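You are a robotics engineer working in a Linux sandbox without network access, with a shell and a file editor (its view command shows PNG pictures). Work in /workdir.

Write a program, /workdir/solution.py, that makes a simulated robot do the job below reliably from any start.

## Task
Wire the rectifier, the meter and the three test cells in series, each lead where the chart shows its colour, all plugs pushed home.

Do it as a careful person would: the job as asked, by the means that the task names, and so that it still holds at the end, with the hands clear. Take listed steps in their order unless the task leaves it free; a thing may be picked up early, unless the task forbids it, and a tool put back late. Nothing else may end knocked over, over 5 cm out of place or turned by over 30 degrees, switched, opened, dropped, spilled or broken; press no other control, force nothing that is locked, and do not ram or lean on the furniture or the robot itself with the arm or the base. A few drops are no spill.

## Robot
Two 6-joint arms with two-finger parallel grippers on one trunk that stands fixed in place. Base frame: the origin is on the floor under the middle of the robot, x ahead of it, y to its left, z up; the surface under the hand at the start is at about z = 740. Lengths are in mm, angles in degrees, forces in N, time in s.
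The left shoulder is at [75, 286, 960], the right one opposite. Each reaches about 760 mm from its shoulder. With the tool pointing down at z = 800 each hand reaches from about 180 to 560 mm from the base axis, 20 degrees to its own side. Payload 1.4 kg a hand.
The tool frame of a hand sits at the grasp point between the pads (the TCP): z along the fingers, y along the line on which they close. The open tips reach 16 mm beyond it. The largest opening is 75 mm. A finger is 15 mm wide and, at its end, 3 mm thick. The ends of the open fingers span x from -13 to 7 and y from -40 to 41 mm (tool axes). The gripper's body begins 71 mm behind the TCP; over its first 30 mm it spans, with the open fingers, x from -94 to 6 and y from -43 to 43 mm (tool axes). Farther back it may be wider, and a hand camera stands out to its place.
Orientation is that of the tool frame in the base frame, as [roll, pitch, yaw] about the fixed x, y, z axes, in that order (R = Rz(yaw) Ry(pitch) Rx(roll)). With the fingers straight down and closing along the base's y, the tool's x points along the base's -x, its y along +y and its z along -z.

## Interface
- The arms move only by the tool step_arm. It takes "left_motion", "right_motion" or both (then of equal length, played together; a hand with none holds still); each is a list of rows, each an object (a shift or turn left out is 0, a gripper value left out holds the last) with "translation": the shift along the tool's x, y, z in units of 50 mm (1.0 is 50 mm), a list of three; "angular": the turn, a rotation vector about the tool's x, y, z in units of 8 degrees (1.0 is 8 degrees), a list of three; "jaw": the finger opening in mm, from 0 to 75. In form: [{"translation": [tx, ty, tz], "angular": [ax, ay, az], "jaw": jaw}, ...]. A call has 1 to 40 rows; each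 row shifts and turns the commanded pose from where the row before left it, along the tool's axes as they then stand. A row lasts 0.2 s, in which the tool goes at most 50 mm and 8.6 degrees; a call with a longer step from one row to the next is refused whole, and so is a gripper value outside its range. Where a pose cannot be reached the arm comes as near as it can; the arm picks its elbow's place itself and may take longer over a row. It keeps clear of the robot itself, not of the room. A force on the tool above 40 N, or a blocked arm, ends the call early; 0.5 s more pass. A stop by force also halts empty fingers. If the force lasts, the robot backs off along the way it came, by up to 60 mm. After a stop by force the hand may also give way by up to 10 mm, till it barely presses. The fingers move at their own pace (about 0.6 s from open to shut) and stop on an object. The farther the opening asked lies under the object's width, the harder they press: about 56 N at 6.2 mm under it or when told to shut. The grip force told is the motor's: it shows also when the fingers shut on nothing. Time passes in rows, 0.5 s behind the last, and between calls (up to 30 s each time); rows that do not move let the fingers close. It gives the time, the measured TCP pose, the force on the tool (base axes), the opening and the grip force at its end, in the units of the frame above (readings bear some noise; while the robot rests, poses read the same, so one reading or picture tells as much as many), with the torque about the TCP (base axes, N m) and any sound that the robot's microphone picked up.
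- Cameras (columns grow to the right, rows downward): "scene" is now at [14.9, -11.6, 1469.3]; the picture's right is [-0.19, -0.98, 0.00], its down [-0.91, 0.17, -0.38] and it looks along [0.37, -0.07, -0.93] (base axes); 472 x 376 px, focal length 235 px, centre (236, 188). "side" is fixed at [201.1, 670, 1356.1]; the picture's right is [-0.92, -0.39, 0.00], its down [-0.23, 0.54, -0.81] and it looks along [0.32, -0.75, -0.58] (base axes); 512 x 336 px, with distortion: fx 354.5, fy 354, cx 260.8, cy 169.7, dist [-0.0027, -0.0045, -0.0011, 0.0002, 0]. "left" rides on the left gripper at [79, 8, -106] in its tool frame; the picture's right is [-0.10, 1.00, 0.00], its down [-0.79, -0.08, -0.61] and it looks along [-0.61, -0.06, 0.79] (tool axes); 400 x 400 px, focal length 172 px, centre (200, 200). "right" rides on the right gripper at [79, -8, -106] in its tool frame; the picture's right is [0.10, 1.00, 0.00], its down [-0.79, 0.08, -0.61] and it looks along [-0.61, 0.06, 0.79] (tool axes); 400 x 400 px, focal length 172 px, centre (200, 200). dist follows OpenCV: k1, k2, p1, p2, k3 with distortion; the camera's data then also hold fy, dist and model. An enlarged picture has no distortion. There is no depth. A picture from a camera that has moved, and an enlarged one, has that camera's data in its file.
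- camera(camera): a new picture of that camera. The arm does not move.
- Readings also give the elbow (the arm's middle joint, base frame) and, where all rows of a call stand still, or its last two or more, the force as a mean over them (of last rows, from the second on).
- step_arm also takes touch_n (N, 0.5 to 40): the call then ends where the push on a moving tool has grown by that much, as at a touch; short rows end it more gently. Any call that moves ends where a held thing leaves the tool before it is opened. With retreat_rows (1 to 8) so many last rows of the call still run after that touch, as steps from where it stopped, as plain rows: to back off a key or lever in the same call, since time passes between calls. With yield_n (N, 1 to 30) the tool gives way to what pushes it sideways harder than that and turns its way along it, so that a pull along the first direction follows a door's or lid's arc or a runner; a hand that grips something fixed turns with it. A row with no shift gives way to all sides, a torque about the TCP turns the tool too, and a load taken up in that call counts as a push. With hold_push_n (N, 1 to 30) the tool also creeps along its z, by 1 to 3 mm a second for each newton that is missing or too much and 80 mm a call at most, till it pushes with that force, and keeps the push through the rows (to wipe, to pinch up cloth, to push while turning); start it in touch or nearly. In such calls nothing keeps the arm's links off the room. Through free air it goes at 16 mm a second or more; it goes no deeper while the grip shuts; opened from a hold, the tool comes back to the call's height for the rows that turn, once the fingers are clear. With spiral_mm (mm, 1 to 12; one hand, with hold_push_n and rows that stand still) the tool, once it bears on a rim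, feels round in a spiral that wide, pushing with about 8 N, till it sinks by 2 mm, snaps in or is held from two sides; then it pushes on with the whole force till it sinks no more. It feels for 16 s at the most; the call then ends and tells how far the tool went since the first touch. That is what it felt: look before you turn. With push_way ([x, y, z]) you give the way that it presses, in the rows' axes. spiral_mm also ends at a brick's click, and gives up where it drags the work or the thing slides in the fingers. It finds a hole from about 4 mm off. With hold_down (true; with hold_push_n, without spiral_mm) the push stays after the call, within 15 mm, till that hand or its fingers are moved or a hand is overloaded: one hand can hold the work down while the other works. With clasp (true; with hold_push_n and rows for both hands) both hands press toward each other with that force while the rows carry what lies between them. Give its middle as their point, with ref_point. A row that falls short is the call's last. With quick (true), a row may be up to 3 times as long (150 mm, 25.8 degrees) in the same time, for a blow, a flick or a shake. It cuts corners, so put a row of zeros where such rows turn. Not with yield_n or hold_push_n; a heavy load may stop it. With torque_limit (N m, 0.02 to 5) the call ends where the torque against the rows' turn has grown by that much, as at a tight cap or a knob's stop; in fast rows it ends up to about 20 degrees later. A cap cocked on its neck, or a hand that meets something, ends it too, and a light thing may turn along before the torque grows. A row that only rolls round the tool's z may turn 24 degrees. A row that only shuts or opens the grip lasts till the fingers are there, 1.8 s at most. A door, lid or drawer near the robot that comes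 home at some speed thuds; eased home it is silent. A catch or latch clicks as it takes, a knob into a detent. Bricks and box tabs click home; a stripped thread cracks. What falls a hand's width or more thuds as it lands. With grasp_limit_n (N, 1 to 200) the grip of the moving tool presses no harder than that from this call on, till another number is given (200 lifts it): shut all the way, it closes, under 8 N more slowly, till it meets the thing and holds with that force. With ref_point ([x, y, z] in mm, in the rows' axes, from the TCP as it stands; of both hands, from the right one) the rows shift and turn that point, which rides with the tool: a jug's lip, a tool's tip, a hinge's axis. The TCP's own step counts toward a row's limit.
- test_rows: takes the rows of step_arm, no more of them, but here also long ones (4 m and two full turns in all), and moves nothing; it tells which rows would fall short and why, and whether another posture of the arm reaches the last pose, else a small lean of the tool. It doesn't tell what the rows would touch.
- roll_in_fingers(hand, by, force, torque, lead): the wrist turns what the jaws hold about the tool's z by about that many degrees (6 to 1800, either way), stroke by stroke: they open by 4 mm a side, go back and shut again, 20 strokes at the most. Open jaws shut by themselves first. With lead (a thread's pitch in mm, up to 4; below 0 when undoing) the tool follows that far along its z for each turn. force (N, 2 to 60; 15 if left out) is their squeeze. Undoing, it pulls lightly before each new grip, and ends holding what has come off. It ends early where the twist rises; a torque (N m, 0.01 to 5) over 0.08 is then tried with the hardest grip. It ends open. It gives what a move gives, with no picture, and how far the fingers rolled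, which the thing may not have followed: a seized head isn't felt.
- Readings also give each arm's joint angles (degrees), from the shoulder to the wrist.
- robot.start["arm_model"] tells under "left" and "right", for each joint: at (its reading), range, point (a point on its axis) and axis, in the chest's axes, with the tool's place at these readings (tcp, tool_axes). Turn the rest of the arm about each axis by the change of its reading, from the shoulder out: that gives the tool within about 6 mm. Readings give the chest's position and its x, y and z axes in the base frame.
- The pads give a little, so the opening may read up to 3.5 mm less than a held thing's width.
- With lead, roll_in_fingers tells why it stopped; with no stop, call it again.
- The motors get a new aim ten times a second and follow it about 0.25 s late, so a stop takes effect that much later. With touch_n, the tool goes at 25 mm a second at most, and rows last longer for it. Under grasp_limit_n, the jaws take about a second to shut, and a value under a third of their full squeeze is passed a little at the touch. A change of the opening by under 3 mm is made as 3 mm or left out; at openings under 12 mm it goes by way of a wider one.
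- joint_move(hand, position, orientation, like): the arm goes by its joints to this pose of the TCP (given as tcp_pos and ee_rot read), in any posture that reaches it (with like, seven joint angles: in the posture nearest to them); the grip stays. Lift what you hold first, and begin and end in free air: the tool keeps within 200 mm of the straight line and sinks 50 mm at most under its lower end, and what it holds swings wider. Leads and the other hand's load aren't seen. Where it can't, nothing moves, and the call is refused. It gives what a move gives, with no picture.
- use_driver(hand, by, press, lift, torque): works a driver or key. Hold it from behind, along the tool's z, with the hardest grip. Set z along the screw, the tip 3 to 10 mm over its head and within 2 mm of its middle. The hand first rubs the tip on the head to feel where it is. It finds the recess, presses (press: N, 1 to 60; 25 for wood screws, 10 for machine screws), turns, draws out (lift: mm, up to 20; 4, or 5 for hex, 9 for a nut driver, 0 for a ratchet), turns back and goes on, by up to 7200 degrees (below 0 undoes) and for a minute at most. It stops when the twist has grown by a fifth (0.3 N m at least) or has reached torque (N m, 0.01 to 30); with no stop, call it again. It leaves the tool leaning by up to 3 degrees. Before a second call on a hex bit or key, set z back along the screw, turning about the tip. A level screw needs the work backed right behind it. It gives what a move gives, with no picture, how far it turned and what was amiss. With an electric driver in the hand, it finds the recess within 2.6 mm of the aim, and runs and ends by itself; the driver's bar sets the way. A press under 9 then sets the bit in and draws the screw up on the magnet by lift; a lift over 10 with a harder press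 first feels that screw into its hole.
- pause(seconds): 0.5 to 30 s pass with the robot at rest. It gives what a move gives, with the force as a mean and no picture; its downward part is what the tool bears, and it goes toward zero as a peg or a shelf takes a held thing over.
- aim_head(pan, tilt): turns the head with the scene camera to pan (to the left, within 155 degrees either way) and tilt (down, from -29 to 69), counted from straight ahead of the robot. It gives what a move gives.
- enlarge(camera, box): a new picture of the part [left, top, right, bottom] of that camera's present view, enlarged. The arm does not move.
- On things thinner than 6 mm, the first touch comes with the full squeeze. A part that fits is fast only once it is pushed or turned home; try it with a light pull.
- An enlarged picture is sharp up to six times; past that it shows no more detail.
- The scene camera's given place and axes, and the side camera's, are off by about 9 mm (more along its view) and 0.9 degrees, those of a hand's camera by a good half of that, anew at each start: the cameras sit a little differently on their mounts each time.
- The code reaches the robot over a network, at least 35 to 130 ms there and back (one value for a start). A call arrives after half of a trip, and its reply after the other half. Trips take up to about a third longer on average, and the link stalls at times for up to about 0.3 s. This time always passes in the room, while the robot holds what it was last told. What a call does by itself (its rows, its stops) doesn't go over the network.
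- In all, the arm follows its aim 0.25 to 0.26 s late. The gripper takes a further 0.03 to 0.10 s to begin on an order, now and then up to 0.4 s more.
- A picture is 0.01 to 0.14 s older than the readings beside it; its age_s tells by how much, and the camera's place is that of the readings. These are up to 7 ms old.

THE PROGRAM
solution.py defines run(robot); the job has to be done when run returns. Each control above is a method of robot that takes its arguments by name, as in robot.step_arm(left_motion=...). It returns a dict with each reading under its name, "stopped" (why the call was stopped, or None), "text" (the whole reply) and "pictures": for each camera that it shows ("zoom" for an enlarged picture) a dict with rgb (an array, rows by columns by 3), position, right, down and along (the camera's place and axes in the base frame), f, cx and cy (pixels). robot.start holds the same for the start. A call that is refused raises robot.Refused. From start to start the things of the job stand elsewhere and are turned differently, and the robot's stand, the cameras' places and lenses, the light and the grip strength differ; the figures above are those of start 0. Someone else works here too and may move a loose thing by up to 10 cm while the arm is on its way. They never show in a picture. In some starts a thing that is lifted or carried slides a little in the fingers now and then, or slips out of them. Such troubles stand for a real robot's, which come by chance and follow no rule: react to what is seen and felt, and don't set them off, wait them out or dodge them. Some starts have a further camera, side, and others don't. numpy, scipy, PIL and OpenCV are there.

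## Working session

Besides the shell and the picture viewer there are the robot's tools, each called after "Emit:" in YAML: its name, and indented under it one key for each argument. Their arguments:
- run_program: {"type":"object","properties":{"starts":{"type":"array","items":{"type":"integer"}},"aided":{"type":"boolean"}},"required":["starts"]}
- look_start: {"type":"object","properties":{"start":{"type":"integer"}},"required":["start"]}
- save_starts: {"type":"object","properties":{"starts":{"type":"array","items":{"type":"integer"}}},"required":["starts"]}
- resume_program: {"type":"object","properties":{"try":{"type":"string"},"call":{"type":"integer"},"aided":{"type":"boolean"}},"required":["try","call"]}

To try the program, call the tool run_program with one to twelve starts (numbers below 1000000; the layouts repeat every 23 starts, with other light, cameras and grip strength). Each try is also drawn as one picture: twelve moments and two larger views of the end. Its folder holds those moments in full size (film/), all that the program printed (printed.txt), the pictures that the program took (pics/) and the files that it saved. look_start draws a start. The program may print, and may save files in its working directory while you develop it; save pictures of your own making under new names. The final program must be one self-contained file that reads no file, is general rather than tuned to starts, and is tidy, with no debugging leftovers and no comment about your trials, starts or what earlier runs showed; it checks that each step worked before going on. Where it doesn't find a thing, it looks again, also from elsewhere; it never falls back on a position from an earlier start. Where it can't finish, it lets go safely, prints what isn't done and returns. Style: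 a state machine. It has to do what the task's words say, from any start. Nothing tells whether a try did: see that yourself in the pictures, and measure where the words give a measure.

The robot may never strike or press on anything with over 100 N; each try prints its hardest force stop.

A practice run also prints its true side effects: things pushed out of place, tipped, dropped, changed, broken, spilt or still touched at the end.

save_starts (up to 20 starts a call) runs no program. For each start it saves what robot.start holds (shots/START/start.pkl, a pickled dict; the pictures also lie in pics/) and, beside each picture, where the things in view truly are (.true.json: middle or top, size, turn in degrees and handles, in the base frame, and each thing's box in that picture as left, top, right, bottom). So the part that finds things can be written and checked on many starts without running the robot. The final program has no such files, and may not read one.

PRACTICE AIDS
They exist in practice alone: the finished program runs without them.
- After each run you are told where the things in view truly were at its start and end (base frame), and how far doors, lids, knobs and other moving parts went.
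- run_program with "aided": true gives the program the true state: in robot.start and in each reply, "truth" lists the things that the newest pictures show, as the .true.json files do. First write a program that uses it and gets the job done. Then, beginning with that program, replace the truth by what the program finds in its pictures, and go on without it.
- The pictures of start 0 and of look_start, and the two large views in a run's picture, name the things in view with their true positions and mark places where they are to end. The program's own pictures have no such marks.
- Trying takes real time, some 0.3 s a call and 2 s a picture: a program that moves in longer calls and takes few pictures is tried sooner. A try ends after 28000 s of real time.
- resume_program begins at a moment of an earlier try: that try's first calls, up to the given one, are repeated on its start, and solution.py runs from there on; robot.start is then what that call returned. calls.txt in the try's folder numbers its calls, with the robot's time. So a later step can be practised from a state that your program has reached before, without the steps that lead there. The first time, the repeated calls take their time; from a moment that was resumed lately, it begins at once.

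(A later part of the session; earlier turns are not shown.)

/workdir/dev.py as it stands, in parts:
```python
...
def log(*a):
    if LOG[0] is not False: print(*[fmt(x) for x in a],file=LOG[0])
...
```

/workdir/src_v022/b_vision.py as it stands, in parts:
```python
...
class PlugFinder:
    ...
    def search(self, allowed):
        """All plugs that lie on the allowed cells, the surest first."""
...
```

```bash
cd /workdir && grep -n -A45 "rest\|== LINE_UP" runs/022_start27/log.txt | grep -v "^--" | awk -F'[-:]' '$1>0' | sed -n '1,10p' >/dev/null; n=$(grep -n "TROUBLE" runs/022_start27/log.txt | head -1 | cut -d: -f1); sed -n "$((n-26)),$((n+22))p" runs/022_start27/log.txt | cut -c1-220
```

```text
 push 23.00 [13.85 -0.6   2.86] 10.00 True
== LET_GO call 130 real 253 sim 162 snap 29
  move left [514.28 177.8  793.95] err [1.12 0.79 0.5 ] [ 0. -0. -0.] sag [-0.18 -0.18  0.01 -0.16  0.05 -0.29] w 10.00
  move left [486.67 179.34 829.  ] err [3.2  0.93 1.13] [-0.23  0.42 -0.11] sag [-0.18 -0.18  0.01 -0.16  0.05 -0.29] w 26.30
== CARRY call 133 real 257 sim 165 snap 29
  move right [ 458.78 -506.99  791.18] err [-0.38 -0.81 -0.86] [-0.08 -0.14 -0.08] sag [ 0.03  0.   -0.08 -0.01  0.1   0.08] w 10.40
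== LINE_UP call 134 real 264 sim 168 snap 29
  move right [ 468.78 -507.14  779.18] err [-0.93  0.35 -1.62] [ 0.11 -0.44 -0.07] sag [ 0.06 -0.06 -0.05 -0.03  0.07  0.08] w 10.40
  move right [ 468.78 -507.14  779.18] err [-0.73 -0.06 -1.15] [-0.03 -0.14  0.01] sag [ 0.05 -0.14  0.02 -0.18  0.04  0.11] w 10.40
  grip fit [-1.    0.35 -0.2   0.3 ] 0.67
 fit_grip [-1.    0.35 -0.03] tilt 38.26 37.96 score 0.67 | true-est [ 8.6  8.2 -2.5] dyaw -0 tilt 90 estpitch 0
 hole [-0.02 -0.99  2.07] tip [-21.3    0.5  -13.41] | true-est [ 8.6  8.2 -2.5] dyaw -0 tilt 90 estpitch 0
  move right [ 479.82 -508.66  793.5 ] err [-1.13  1.01 -1.67] [ 0.03 -0.15  0.09] sag [ 0.06 -0.18 -0.01 -0.15  0.02  0.13] w 10.40
  move right [ 479.82 -508.66  793.5 ] err [-1.24  0.53 -1.66] [ 0.05 -0.24 -0.37] sag [ 0.03 -0.19 -0.13 -0.06 -0.01  0.16] w 10.40
  move right [ 479.82 -508.66  793.5 ] err [-0.04 -0.29 -0.17] [ 0.06 -0.04  0.02] sag [ 0.05 -0.23 -0.18 -0.07 -0.02  0.06] w 10.40
 hole [-0.02 -1.01  0.52] tip [-9.95 -0.15 -0.17] | true-est [ 9.2  8.9 -2.9] dyaw 1 tilt 90 estpitch -0
== FEEL_IN call 141 real 278 sim 174 snap 31
  move right [ 495.8  -509.92  794.01] err [-1.83  1.68  0.5 ] [ 0.14 -0.34 -0.36] sag [ 0.06 -0.25 -0.14 -0.11  0.    0.09] w 10.40
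 approach [4.1  1.51 0.25]
 probe [4.5  2.43 2.55] 10.40
== PUSH_HOME call 143 real 289 sim 179 snap 31
 push 21.00 [6.69 1.5  1.89] 10.40 False
 push 23.00 [6.79 1.38 1.7 ] 10.40 False
  move right [ 497.15 -508.67  797.45] err [ 2.68 -1.1   0.69] [-0.02  0.   -0.16] sag [ 0.06 -0.25 -0.14 -0.11  0.    0.09] w 16.30
 push 23.00 [9.84 1.81 5.94] 9.60 False
  move right [ 497.57 -508.29  799.48] err [0.49 0.23 1.15] [-0.21  0.19  0.23] sag [ 0.06 -0.25 -0.14 -0.11  0.    0.09] w 15.90
TROUBLE PUSH_HOME the right hand does not hold a plug by its body (0.0 mm)
== RECOVER call 154 real 338 sim 211 snap 31
  move left [ 260.  460. 1000.] err [ 0.61 -1.04  0.09] [0.18 0.49 0.07] sag [-0.07 -0.23  0.11 -0.02  0.16 -0.13] w 30.00
  move right [ 260.   -613.12 1000.  ] err [1.64 2.46 3.35] [-0.63  0.48 -0.07] sag [ 0.06 -0.25 -0.14 -0.11  0.    0.09] w 30.00
== SURVEY call 158 real 347 sim 221 snap 31
 seat 0 0.84 -0.16 17.41
bench unseen set() ('red', [302, -73], 9, 0.8) ('red', [223, -86], 9, 0.78) ('yellow', [152, -108], -24, 0.79) ('yellow', [79, -75], -24, 0.76) ('green', [556, -130], -22, 0.78) ('green', [630, -159], -22, 0.69) ('blue',
== PLAN call 161 real 355 sim 221 snap 32
plan right black [ 506. -235.] 123 -> 685.00 9 rest 0 0 cost 6.25 tilt 38.00 skew -40 jaw 30.00
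== PICK call 164 real 359 sim 221 snap 32
  move right [ 299.83 -335.32  826.3 ] err [ 2.7  -1.39  0.71] [-0.37 -0.41 -0.04] sag [-0.08  0.08 -0.35  0.04 -0.   -0.07] w 50.00
 refind shift [3.47 1.57 0.  ] yaw -3.00 score 0.34 | true-est [ 228.9 -179.4   32.9] dyaw -123 tilt 91 estpitch 0
  move right [ 296.09 -333.25  792.87] err [ 1.84 -2.   -0.42] [ 0.15 -0.06  0.11] sag [-0.13  0.1  -0.23  0.15 -0.08 -0.27] w 30.00
  move right [ 296.09 -333.25  792.87] err [ 0.66 -0.6  -0.16] [-0.08  0.03 -0.05] sag [-0.06 -0.11  0.03  0.   -0.13 -0.11] w 30.00
 refind shift [-1.76  0.48  0.  ] yaw 0.00 score 0.40 | true-est [ 228.5 -177.6   32.9] dyaw -123 tilt 91 estpitch 0
  move right [ 296.56 -335.01  770.87] err [-0.55  0.28  1.42] [-0.25 -0.06  0.11] sag [-0.02 -0.17  0.08  0.01 -0.11 -0.11] w 30.00
  move right [ 296.56 -335.01  770.87] err [-0.63  0.96  0.27] [0.18 0.04 0.03] sag [-0.02  0.05 -0.06  0.04 -0.11 -0.13] w 30.00
  move right [ 296.56 -335.01  751.87] err [-0.28 -0.04  6.2 ] [-0.01  0.14 -0.2 ] sag [-0.07  0.08 -0.08 -0.01 -0.1  -0.14] w 30.00
 touch 5 above target [-0.28 -0.04  6.2 ] floor 741.78
 off [-0.1  -0.26 -1.2 ]
  move right [ 296.28 -335.05  757.08] err [-0.7  -0.08  1.5 ] [ 0.02  0.   -0.24] sag [-0.07  0.08 -0.08 -0.01 -0.1  -0.14] w 30.00
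 grip Grip(colour='black', tip=array([-25.74,  -0.  ,  34.7 ]), tilt=np.float64(38.250839261510365)) 1.90
TROUBLE PICK the right hand does not hold a plug by its body (1.9 mm)
```

```bash
cd /workdir && cat > t23.py <<'E'
import re,glob,sys,numpy as np
np.set_printoptions(precision=1,suppress=True,linewidth=200)
R=[]
for d in sorted(glob.glob('runs/'+sys.argv[1]+'*')):
    a=p=None;q=[]
    for l in open(d+'/log.txt'):
        n=lambda: [float(x) for x in re.findall(r'-?\d+\.?\d*',l[l.find('['):l.find(']')])]
        if l.startswith('  move'): side=1 if 'left' in l else -1; y=n()[1]
        if l.startswith(' fit_grip'): tilt=float(l.split('tilt')[1].split()[1])
        if l.startswith(' approach'): a=n();p=None
        if l.startswith(' probe'): p=n()
        if l.startswith(' push') and p: R.append(['True' in l,side,y*side,tilt,*a,*p,*n()]);p=None
R=np.array(R)
for s in (1,-1):
  for ok in (0,1):
    r=R[(R[:,0]==ok)&(R[:,1]==s)];print(s,ok,len(r),'\n mean',r.mean(0)[2:],'\n std ',r.std(0)[2:])
for lo,hi in((-200,100),(100,200),(200,300),(300,400),(400,700)):
    r=R[(R[:,2]>lo)&(R[:,2]<=hi)];print(lo,hi,len(r),r[:,0].mean(),r.mean(0)[4:])
E
python3 t23.py 022
```

```text
1 0 12 
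 mean [167.2  40.4   3.6   0.7  -0.5   7.4   1.    1.5   9.1   0.7   0.8] 
 std  [95.8  1.9  1.4  0.5  0.7  1.5  1.   1.2  1.2  1.2  1. ]
1 1 30 
 mean [134.6  40.1   3.1   0.5  -0.4   7.6   1.    1.   13.   -0.2   1.3] 
 std  [93.6  2.   1.1  0.6  0.5  1.2  0.8  0.8  0.8  1.   1.3]
-1 0 29 
 mean [276.7  39.3   2.8  -0.1  -0.6   6.7  -0.1   1.4   9.5   0.1   0.9] 
 std  [123.4   1.7   1.7   0.8   0.6   1.7   1.4   0.9   1.5   1.    1. ]
-1 1 33 
 mean [239.8  39.4   2.9  -0.2  -0.5   7.4  -0.4   0.9  13.2  -0.    1.1] 
 std  [132.1   0.7   1.1   1.    0.5   1.2   1.4   0.5   0.7   1.1   1. ]
-200 100 24 0.7083333333333334 [ 3.6  0.2 -0.3  8.1  0.5  1.1 12.3  0.2  1.2]
100 200 26 0.7692307692307693 [ 3.1 -0.2 -0.5  7.1 -0.1  1.1 11.8 -0.1  1.4]
200 300 26 0.4230769230769231 [ 2.8 -0.1 -0.7  6.9 -0.3  1.2 11.  -0.4  0.8]
300 400 19 0.5789473684210527 [ 2.6  0.5 -0.7  6.9  0.8  1.1 11.8  0.5  0.9]
400 700 9 0.4444444444444444 [ 3.   0.9 -0.2  7.1  1.4  1.3 11.2  0.5  0.8]
```

```bash
cd /workdir && grep -E "^plan|seat|push|probe|!!|approach" runs/022_start36/log.txt | cut -c1-130 | head -90; ls runs/022_start36 | grep -v "^s[0-9]\|^state"
```

```text
plan right blue [ 457. -177.] -16 -> 817.00 None rest -1 0.00 cost 2.52 tilt 38.00 skew 0 jaw 30.00
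plan right green [ 535. -138.] 4 -> 405.00 5 rest 1 0 cost 0.91 tilt 38.00 skew 0 jaw 30.00
 approach [ 3.24  0.14 -0.61]
 probe [ 7.07 -0.48  0.67] 9.60
  !! right ['heard: snap'] None
 push 21.00 [12.58  0.22  1.66] 9.60 True
 seat 5 0.80 -0.17 17.37
plan right green [499. -83.] -32 -> 485.00 6 rest 0 0 cost 0.45 tilt 38.00 skew 0 jaw 30.00
 approach [ 2.64 -0.2  -0.37]
 probe [ 8.27 -0.22  2.22] 10.40
 push 21.00 [9.27 1.04 1.57] 10.40 False
 push 23.00 [9.29 0.53 1.75] 10.40 False
  !! right ['heard: snap'] None
 push 23.00 [14.72  0.28  4.13] 10.40 True
 seat 5 0.80 -0.23 17.17
 seat 6 0.81 -0.23 14.81
plan right blue [758. -74.] -15 -> 545.00 7 rest 1 0 cost 0.00 tilt 38.00 skew 0 jaw 30.00
 approach [ 1.82 -0.28 -0.38]
 probe [8.36 0.98 1.49] 9.60
  !! right ['heard: snap'] None
 push 21.00 [14.24  0.45  2.74] 9.60 True
 seat 5 0.81 -0.21 17.25
 seat 6 0.81 -0.23 14.79
 seat 7 0.87 -0.32 17.67
plan right blue [635. -82.] -20 -> 625.00 8 rest 0 0 cost 0.23 tilt 38.00 skew 0 jaw 30.00
 approach [ 0.69  0.55 -0.89]
 probe [5.04 1.43 1.05] 9.60
  !! right ['heard: snap'] None
 push 21.00 [12.66  0.46  2.6 ] 9.60 True
 seat 8 0.87 -0.18 13.87
 seat 5 0.81 -0.17 17.52
 seat 6 0.81 -0.21 14.90
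 seat 7 0.88 -0.30 17.60
plan left red [ 220. -114.] 33 -> -165.00 None rest 1 0.00 cost 2.88 tilt 38.00 skew 0 jaw 30.00
 seat 8 0.87 -0.17 13.85
 seat 5 0.81 -0.20 17.35
 seat 6 0.81 -0.20 14.79
 seat 7 0.88 -0.23 17.60
plan left yellow [  57. -103.] -32 -> 235.00 3 rest 1 20 cost 6.50 tilt 42.00 skew 0 jaw 30.00
 approach [ 2.55 -1.37  0.07]
 probe [ 0.76 -0.74  0.92] 9.60
 approach [ 3.02  0.46 -0.79]
 probe [8.57 2.14 0.93] 9.60
  !! left ['heard: snap'] None
 push 21.00 [14.33  0.57  0.71] 9.60 True
 seat 3 0.87 -0.01 15.48
 seat 5 0.80 -0.19 17.39
 seat 6 0.81 -0.23 14.86
 seat 7 0.88 -0.35 17.64
 seat 8 0.87 -0.23 13.84
plan right yellow [ 345. -108.] -46 -> 345.00 4 rest 0 0 cost 1.02 tilt 38.00 skew 0 jaw 30.00
 approach [2.27 0.56 1.21]
 probe [ 5.61 -0.59  1.77] 10.40
 push 21.00 [9.74 0.56 2.02] 10.00 False
 push 23.00 [10.23  0.37  2.05] 10.00 False
  !! right ['heard: snap'] None
 push 23.00 [16.71 -0.16  7.51] 9.60 True
 seat 3 0.87 -0.12 15.49
 seat 4 0.83 -0.27 17.26
 seat 5 0.80 -0.19 17.27
 seat 6 0.81 -0.19 14.79
 seat 7 0.88 -0.35 17.52
 seat 8 0.87 -0.27 13.85
plan left red [-94. -83.] 10 -> 175.00 2 rest -1 0 cost 1.82 tilt 38.00 skew 0 jaw 30.00
 approach [ 3.09  1.58 -0.49]
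 probe [7.33 1.85 0.67] 9.60
  !! left ['heard: snap'] None
 push 21.00 [12.64  0.84  2.04] 9.60 True
 seat 2 0.89 -0.16 16.17
 seat 3 0.87 -0.14 15.49
 seat 4 0.83 0.63 17.14
 seat 5 0.80 -0.23 17.33
 seat 6 0.81 -0.23 14.78
 seat 7 0.88 -0.31 17.56
 seat 8 0.87 -0.27 13.89
plan left red [ 87. -77.] 16 -> 70.00 1 rest 0 0 cost 0.57 tilt 38.00 skew 0 jaw 30.00
 approach [ 3.37  1.02 -0.59]
 probe [8.51 0.74 0.79] 9.60
  !! left ['heard: snap'] None
 push 21.00 [14.25  0.66  2.16] 9.60 True
 seat 1 0.78 -0.40 18.02
 seat 2 0.89 -0.19 16.10
 seat 3 0.87 -0.08 15.46
 seat 4 0.83 0.64 17.20
 seat 5 0.81 -0.21 17.40
 seat 6 0.81 -0.19 14.81
 seat 7 0.87 -0.34 17.61
 seat 8 0.87 -0.26 13.88
plan left black [-22. -63.] -6 -> 0.00 0 rest 0 0 cost 0.00 tilt 38.00 skew 0 jaw 30.00
plan right black [ 686. -152.] -8 -> 685.00 9 rest 0 0 cost 0.00 tilt 38.00 skew 0 jaw 30.00
calls.txt
dump.pkl
film
film.png
log.txt
pics
printed.txt
solution.py
```

```bash
cd /workdir && cat runs/022_*/log.txt | grep "^ seat" | awk '{print $2,$3,$4,$5}' | python3 -c "
import sys,numpy as np
a=np.loadtxt(sys.stdin);np.set_printoptions(precision=2,suppress=True)
for k in range(10):
    r=a[a[:,0]==k];print(k,len(r),r.mean(0)[1:],r.std(0)[1:],r.min(0)[1:],r.max(0)[1:])"
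```

```text
0 84 [ 0.82 -0.2  17.42] [0.05 1.45 0.2 ] [ 0.5  -2.68 16.95] [ 0.87  2.19 17.91]
1 39 [ 0.8  -0.32 17.68] [0.02 0.24 0.19] [ 0.78 -0.9  17.3 ] [ 0.83 -0.02 18.02]
2 39 [ 0.87 -0.28 15.81] [0.01 0.18 0.22] [ 0.85 -0.71 15.31] [ 0.89 -0.02 16.17]
3 46 [ 0.86 -0.14 15.32] [0.01 0.29 0.16] [ 0.83 -0.81 14.98] [ 0.87  0.5  15.58]
4 38 [ 0.81 -0.19 17.1 ] [0.04 0.3  0.14] [ 0.73 -1.07 16.82] [ 0.85  0.64 17.35]
5 83 [ 0.81 -0.19 17.32] [0.03 0.1  0.12] [ 0.75 -0.4  17.09] [ 0.87  0.02 17.58]
6 77 [ 0.79 -0.22 14.41] [0.02 0.17 0.21] [ 0.75 -1.06 14.05] [ 0.83  0.13 14.9 ]
7 66 [ 0.87 -0.23 17.32] [0.01 0.16 0.21] [ 0.85 -0.97 16.88] [ 0.88  0.02 17.67]
8 62 [ 0.86 -0.25 14.9 ] [0.01 0.27 0.39] [ 0.83 -1.03 13.81] [ 0.88 -0.02 15.23]
9 73 [ 0.85 -0.33 17.18] [0.03 0.87 0.37] [ 0.58 -2.77 16.33] [ 0.87  0.96 17.59]
```

```bash
cd /workdir && cat > t24.py <<'E'
import re,glob,sys,numpy as np
for d in sorted(glob.glob('runs/'+sys.argv[1]+'*')):
    o=[];q=[];S={}
    for l in open(d+'/log.txt'):
        n=lambda: [float(x) for x in re.findall(r'-?\d+\.?\d*',l[l.find('['):l.find(']')])]
        if l.startswith('plan'): q.append(re.search(r'-> \S+ (\S+)',l).group(1))
        if l.startswith('== SURVEY'): q=[]
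        if l.startswith('== CARRY') and q: k=q.pop(0)
        if l.startswith(' approach'): a=n()[0]
        if l.startswith(' push') and 'True' in l: o.append((int(k),a+n()[0]))
        if l.startswith(' seat'): w=l.split();S[int(w[1])]=float(w[4])
    B=[17.42,17.68,15.81,15.32,17.1,17.32,14.41,17.32,14.9,17.18]
    print(d[9:],' '.join('%.1f(%.1f)'%(x,S.get(k,0)-B[k]) for k,x in o))
E
python3 t24.py 022
```

```text
start25 19.1(0.2) 16.9(0.0) 17.5(0.1) 19.2(-0.2) 17.8(0.2) 17.5(0.1) 17.0(-0.3) 17.3(-0.3) 16.4(0.1) 16.8(0.1)
start27 19.5(-0.0) 16.2(0.3) 18.0(0.3)
start28 15.4(0.2) 18.6(-0.2) 15.1(-0.0) 16.0(0.1) 17.2(0.1) 15.3(0.2) 18.4(-0.1) 17.5(0.2) 16.5(0.1) 16.5(-0.1)
start29 12.2(0.1) 17.1(0.4) 16.4(-0.1) 17.7(-0.1) 16.0(0.0) 16.4(0.0) 18.8(0.2) 17.9(-0.1) 17.7(-0.2) 14.5(0.0)
start30 18.1(-0.1) 15.4(0.2) 16.3(-0.0) 19.0(0.1) 16.5(-0.2) 17.3(-0.1) 16.2(-0.1) 14.4(-0.2) 10.8(-0.2) 17.2(0.3)
start31 
start33 14.4(-0.0) 17.3(-0.2) 16.6(-0.1) 14.4(0.0) 17.6(-0.1) 18.0(0.2) 16.9(0.2) 17.5(0.2) 15.5(0.1) 14.3(-0.3)
start34 17.1(0.1) 18.8(0.1) 17.2(0.1) 15.9(-0.4) 17.4(-0.1) 14.3(0.3) 19.4(0.0) 20.3(0.1) 17.1(0.0) 15.3(-0.1)
start35 11.6(-0.5) 16.4(-0.7) 16.9(-0.1) 17.9(-0.2) 18.7(0.1) 14.1(-0.3) 14.9(-0.3) 16.9(-0.3) 17.2(-0.2) 18.0(-0.1)
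start36 15.8(0.1) 17.4(0.4) 16.1(0.3) 13.3(-1.1) 17.4(0.2) 19.0(0.1) 15.7(0.2) 17.6(0.3) 15.4(0.5) 15.0(-0.3)
start37 16.5(0.1) 16.8(-0.0) 17.8(0.1) 17.1(0.1) 17.0(-0.3) 16.3(-0.1) 16.1(-0.2) 15.4(-0.0) 16.8(0.2) 15.7(-0.6)
start38 16.5(0.4) 16.3(0.4) 16.7(0.1) 17.7(-0.1) 18.0(0.2) 15.1(0.2) 16.7(-0.1) 20.2(0.1) 15.7(0.0) 19.0(0.0)
```

```bash
cd /workdir && for d in runs/022_*; do echo $d $(grep "grip fit" $d/log.txt | sed 's/.*\[//;s/\]//' | awk '{printf "%s/%s/%s ", $1,$3,$4}'); done; grep -h "refind" runs/022_*/log.txt | sed 's/.*shift \[//;s/\]//' | awk '{if ($1*$1+$2*$2>64) print}' | cut -c1-120; grep TROUBLE runs/022_*/log.txt | cut -c1-170 | grep -v start31
```

```text
runs/022_start25 1./-0.8/-0.9 2./-0.6/0.6 1./-0.4/-1.2 0./-0.4/-0.6 -3./0.2/-0.9 -3./0./-2.4 2./0./0. 0./-0.2/0. -3./-0.2/-0.6 1./0.2/-1.5 0./-0.2/-1.5
runs/022_start27 1./-0.4/-1.2 -1./-0.2/0.3 -3./0./-1.2 0./0./0. 0./0./0. 0./0./0. 2./0.2/0.
runs/022_start28 2./0./-0.9 -1./-0.6/-0.9 3./-0.2/-1.5 0./0./-3. 0./0./-0.9 2./0./-0.9 -1./0.2/0. 0./-0.2/-2.1 3./0./-0.9 3./-1.2/-0.3 0./-0.2/0. 1./-0.2/0.
runs/022_start29 -1./-0.4/-0.6 2./-0.4/-0.9 1./-0.2/-0.6 1./-0.4/-0.9 -1./-0.4/-0.6 2./0./0. 0./0.2/-2.1 0./0./0. -1./-0.2/-0.6 0./0.2/0. 0./0./0. -7./0./-0.6
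runs/022_start30 0./-0.2/0.3 1./1.2/0.9 -1./0.8/-0.6 -1./0.4/-0.6 -2./-0.4/-0.3 -3./0.8/-0.6 0./0.6/-2.4 -2./-0.4/-0.3 2./0./-2.1 -6./0.2/6.9 7./-0.2/-0.3
runs/022_start31
runs/022_start33 3./0./-0.9 1./-0.8/-0.9 -1./0.2/0. -3./-0.6/-2.1 1./-0.2/-1.5 -2./-0.4/-0.3 -1./0.4/-0.6 2./-0.6/0. -1./0./-2.4 -4./-0.6/-1.5 0./0./0. 0./-1./-1.8 3./0.2/-2.1
runs/022_start34 3./-0.2/-1.2 7./-0.2/-1.5 3./-0.4/-1.5 2./-0.2/-1.5 -1./-0.4/-1.5 2./0.6/-1.5 1./0.6/-0.6 0./0./0. -1./-0.2/-1.5 -1./0.2/0. -1./-0.2/-3. 0./0.4/-0.6
runs/022_start35 1./0.6/0.9 -1./0./-1.2 0./-0.2/-1.5 2./-0.2/-0.9 -5./-0.2/-3. 2./0.2/-0.9 -4./0./-0.3 -1./0.8/0.6 0./-0.4/-0.9 -1./-0.2/-2.4
runs/022_start36 0./-0.2/-1.5 2./0.2/-1.5 -3./-0.2/0. 3./0.2/-2.1 1./-0.4/-0.3 0./0./0. 1./0.2/-2.4 -1./-0.4/-1.5 2./-0.2/-1.5 0./-0.2/-1.2 3./-0.4/-0.6
runs/022_start37 1./0.2/-0.6 0./0.4/-0.9 -2./0./-2.4 2./0.2/-0.3 0./-0.2/-0.6 -3./-0.6/-0.3 2./0./-1.2 -1./0./-2.1 2./-1./-0.9 1./0./0.
runs/022_start38 3./-0.8/-0.9 0./-0.6/-0.6 1./0.2/-0.9 1./-0.2/0. 0./0./-2.4 -1./0./-1.5 -2./0.4/-1.5 0./0./0. 0./0./0. -1./0.4/-0.6 -1./0.2/-0.9 0./0./-1.5 3./-0.6/-2.4
-12.54   2.04   0.   yaw 0.00 score 0.19 | true-est [ 245.1 -219.9   32.3] dyaw -118 tilt 91 estpitch 0
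-11.76   2.41   0.   yaw 0.00 score 0.23 | true-est [ 244.9 -218.2   32.3] dyaw -118 tilt 91 estpitch 0
-12.17   2.53   0.   yaw 0.00 score 0.25 | true-est [ 244.8 -217.8   32.3] dyaw -118 tilt 91 estpitch 0
-12.16   2.07   0.   yaw 1.50 score 0.23 | true-est [ 244.9 -218.9   32.3] dyaw -119 tilt 91 estpitch 0
-12.52   2.05   0.   yaw 0.00 score 0.21 | true-est [ 244.6 -218.6   32.3] dyaw -118 tilt 91 estpitch 0
-14.75   2.78   0.   yaw 0.00 score 0.23 | true-est [ 244.6 -217.3   32.3] dyaw -119 tilt 91 estpitch 0
-7.97  2.68  0.   yaw 0.00 score 0.40 | true-est [ 247.1 -222.5   32.3] dyaw -118 tilt 91 estpitch 0
10.61  2.39  0.   yaw -7.50 score 0.89 | true-est [-17.   13.4   0.3] dyaw 3 tilt 90 estpitch 0
runs/022_start27/log.txt:TROUBLE PUSH_HOME the right hand does not hold a plug by its body (0.0 mm)
runs/022_start27/log.txt:TROUBLE PICK the right hand does not hold a plug by its body (1.9 mm)
runs/022_start27/log.txt:TROUBLE PICK the black plug is not where it was
runs/022_start27/log.txt:TROUBLE PICK the black plug is not where it was
runs/022_start27/log.txt:TROUBLE PICK the black plug is not where it was
runs/022_start27/log.txt:TROUBLE PICK the black plug is not where it was
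runs/022_start27/log.txt:TROUBLE PICK the black plug is not where it was
runs/022_start27/log.txt:TROUBLE PICK the black plug is not where it was
runs/022_start27/log.txt:TROUBLE PICK the right hand does not hold a plug by its body (1.5 mm)
runs/022_start29/log.txt:TROUBLE CARRY the left arm cannot reach [ 435.  -51. 1070.]
runs/022_start34/log.txt:TROUBLE PICK the right hand does not hold a plug by its body (19.6 mm)
```

```bash
cd /workdir && n=$(grep -n "TROUBLE" runs/022_start34/log.txt | head -1 | cut -d: -f1); sed -n "$((n-16)),$((n+24))p" runs/022_start34/log.txt | cut -c1-200;  n=$(grep -n "TROUBLE" runs/022_start29/log.txt | head -1 | cut -d: -f1); sed -n "$((n-16)),$((n+1))p" runs/022_start29/log.txt | grep -v "  move" | cut -c1-200
```

```text
  move left [348.24 303.46 751.3 ] err [-0.38  0.95  4.12] [ 0.05  0.23 -0.17] sag [-0.19  0.03 -0.02 -0.06  0.01 -0.09] w 29.50
 touch 5 above target [-0.38  0.95  4.12] floor 739.12
 off [-0.07 -1.02  0.88]
  move left [347.86 304.4  754.42] err [-0.1   0.11  1.11] [-0.06  0.01 -0.08] sag [-0.19  0.03 -0.02 -0.06  0.01 -0.09] w 29.70
 grip Grip(colour='black', tip=array([-24.14,   0.  ,  33.67]), tilt=np.float64(38.62237414703881)) 10.40
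  move right [ 278.6  -362.93  826.3 ] err [-0.68 -0.43 -0.15] [-0.24 -0.16 -0.07] sag [-0.06  0.16 -0.1   0.15  0.09 -0.02] w 50.00
 refind shift [-4.36 -1.24  0.  ] yaw 0.00 score 0.82 | true-est [17.2 11.5  0.5] dyaw 2 tilt 90 estpitch 0
  move right [ 274.76 -360.52  792.3 ] err [-0.1  -0.8   0.04] [-0.05 -0.14 -0.06] sag [-0.02  0.14 -0.06  0.05  0.08 -0.05] w 30.00
 refind shift [-1.08 -0.54  0.  ] yaw 0.00 score 0.82 | true-est [18.4 11.1  0.5] dyaw 2 tilt 90 estpitch 0
  move right [ 273.63 -360.07  770.3 ] err [-0.6   0.32 -0.82] [-0.13 -0.23  0.1 ] sag [ 0.1   0.14 -0.03  0.02  0.15  0.02] w 30.00
  move right [ 273.63 -360.07  751.3 ] err [-1.69 -0.79  5.06] [-0.17  0.67  0.17] sag [ 0.08  0.04  0.   -0.03  0.15 -0.01] w 29.80
 touch 5 above target [-1.69 -0.79  5.06] floor 740.06
 off [ 0.54  1.79 -0.06]
  move right [ 271.94 -360.87  755.36] err [0.04 0.14 1.66] [0.08 0.29 0.25] sag [ 0.08  0.04  0.   -0.03  0.15 -0.01] w 30.00
  !! right [] stopped in row 1 (right hand): the force on the tool passed its limit at 40 N (the readings are from after the stop); the commanded pose is now the measured one
 grip Grip(colour='black', tip=array([-24.32,   0.  ,  35.55]), tilt=np.float64(39.19290294744731)) 19.60
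TROUBLE PICK the right hand does not hold a plug by its body (19.6 mm)
== RECOVER call 100 real 160 sim 112 snap 25
  move left [ 260.  460. 1000.] err [ 0.03 -0.98  0.26] [-0.29  1.08  0.09] sag [-0.19  0.03 -0.02 -0.06  0.01 -0.09] w 30.20
  move right [ 260.   -477.37 1000.  ] err [ 0.97  0.74 -0.18] [ 0.04  0.12 -0.05] sag [ 0.08  0.04  0.   -0.03  0.15 -0.01] w 29.50
== SURVEY call 104 real 168 sim 121 snap 25
bench unseen set() ('red', [287, -164], -36, 0.77) ('red', [220, -119], -36, np.float32(0.67)) ('yellow', [50, -95], -3, 0.79) ('yellow', [130, -95], -3, 0.79) ('green', [626, -202], -36, 0.81) ('gree
== PLAN call 107 real 177 sim 121 snap 26
 on table 0.44
plan left black [  11. -190.] 26 -> 0.00 0 rest 0 0 cost 0.00 tilt 38.00 skew 0 jaw 30.00
plan right black [ 692. -242.] -48 -> 685.00 9 rest 0 0 cost 8.56 tilt 38.00 skew -12 jaw 30.00
== PICK call 109 real 180 sim 121 snap 26
  move left [353.38 303.93 826.3 ] err [ 1.19 -1.34  1.59] [-0.27  0.31  0.07] sag [-0.08  0.3  -0.23  0.14  0.3  -0.01] w 50.30
 refind shift [-3.27  0.66  0.  ] yaw 0.00 score 0.89 | true-est [-8.3 16.1  0.9] dyaw 2 tilt 90 estpitch 0
  move left [350.15 303.12 791.86] err [0.62 0.04 0.97] [-0.15  0.2   0.23] sag [-0.16  0.39 -0.21  0.16  0.3  -0.06] w 30.20
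 refind shift [-0.3   0.15  0.  ] yaw 0.00 score 0.88 | true-est [-7.9 16.1  0.9] dyaw 2 tilt 90 estpitch 0
  move left [349.81 303.13 769.86] err [-0.04 -0.3  -0.01] [ 0.15 -0.09 -0.17] sag [-0.13  0.48 -0.24  0.2   0.33 -0.08] w 30.20
  move left [349.81 303.13 750.86] err [1.12 0.58 4.57] [0.17 0.31 0.  ] sag [-0.18  0.47 -0.18  0.08  0.27 -0.09] w 30.10
 touch 5 above target [1.12 0.58 4.57] floor 739.13
 off [-1.27 -0.04  0.43]
  move left [350.94 303.71 754.43] err [-0.01 -0.    1.22] [-0.06  0.11 -0.08] sag [-0.18  0.47 -0.18  0.08  0.27 -0.09] w 30.20
 grip Grip(colour='black', tip=array([-24.06,   0.  ,  33.38]), tilt=np.float64(38.60753853651842)) 10.40
  move right [ 279.86 -361.87  826.3 ] err [-0.26 -0.32 -0.14] [-0.09  0.27  0.32] sag [ 0.03  0.04 -0.   -0.    0.19 -0.08] w 49.60
 refind shift [-5.68 -1.47  0.  ] yaw 0.00 score 0.85 | true-est [18.5 11.7  0.5] dyaw 1 tilt 90 estpitch 0
  move right [ 274.97 -358.63  792.33] err [-1.07  0.19 -0.66] [-0.17 -0.1   0.46] sag [-0.04  0.02 -0.04  0.06  0.07 -0.02] w 29.50
 refind shift [0.05 0.27 0.  ] yaw 0.00 score 0.86 | true-est [18.2 11.5  0.5] dyaw 1 tilt 90 estpitch 0
 seat 9 0.87 0.77 17.55
bench unseen set() ('red', [364, -100], -4, 0.85) ('red', [284, -94], -4, 0.85) ('yellow', [-56, -91], 0, 0.83) ('yellow', [-129, -91], -3, 0.83)
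== PLAN call 335 real 798 sim 534 snap 60
plan left red [284. -94.] -4 -> 70.00 1 rest 1 0 cost 4.00 tilt 42.00 skew 0 jaw 30.00
== PICK call 337 real 800 sim 534 snap 60
 refind shift [ 1.11 -2.48  0.  ] yaw 0.00 score 0.88 | true-est [ 1.   1.9 -0.1] dyaw 0 tilt 90 estpitch 0
 refind shift [-0.96 -0.33  0.  ] yaw 0.00 score 0.86 | true-est [ 1.9  2.1 -0.1] dyaw 0 tilt 90 estpitch 0
 touch 5 above target [-0.02  0.74  5.69] floor 741.25
 off [ 0.08 -0.74 -0.69]
 grip Grip(colour='red', tip=array([-23.17,   0.  ,  37.43]), tilt=np.float64(42.16355225263145)) 9.90
== CARRY call 345 real 812 sim 550 snap 62
TROUBLE CARRY the left arm cannot reach [ 435.  -51. 1070.]
== RECOVER call 345 real 812 sim 550 snap 62
```

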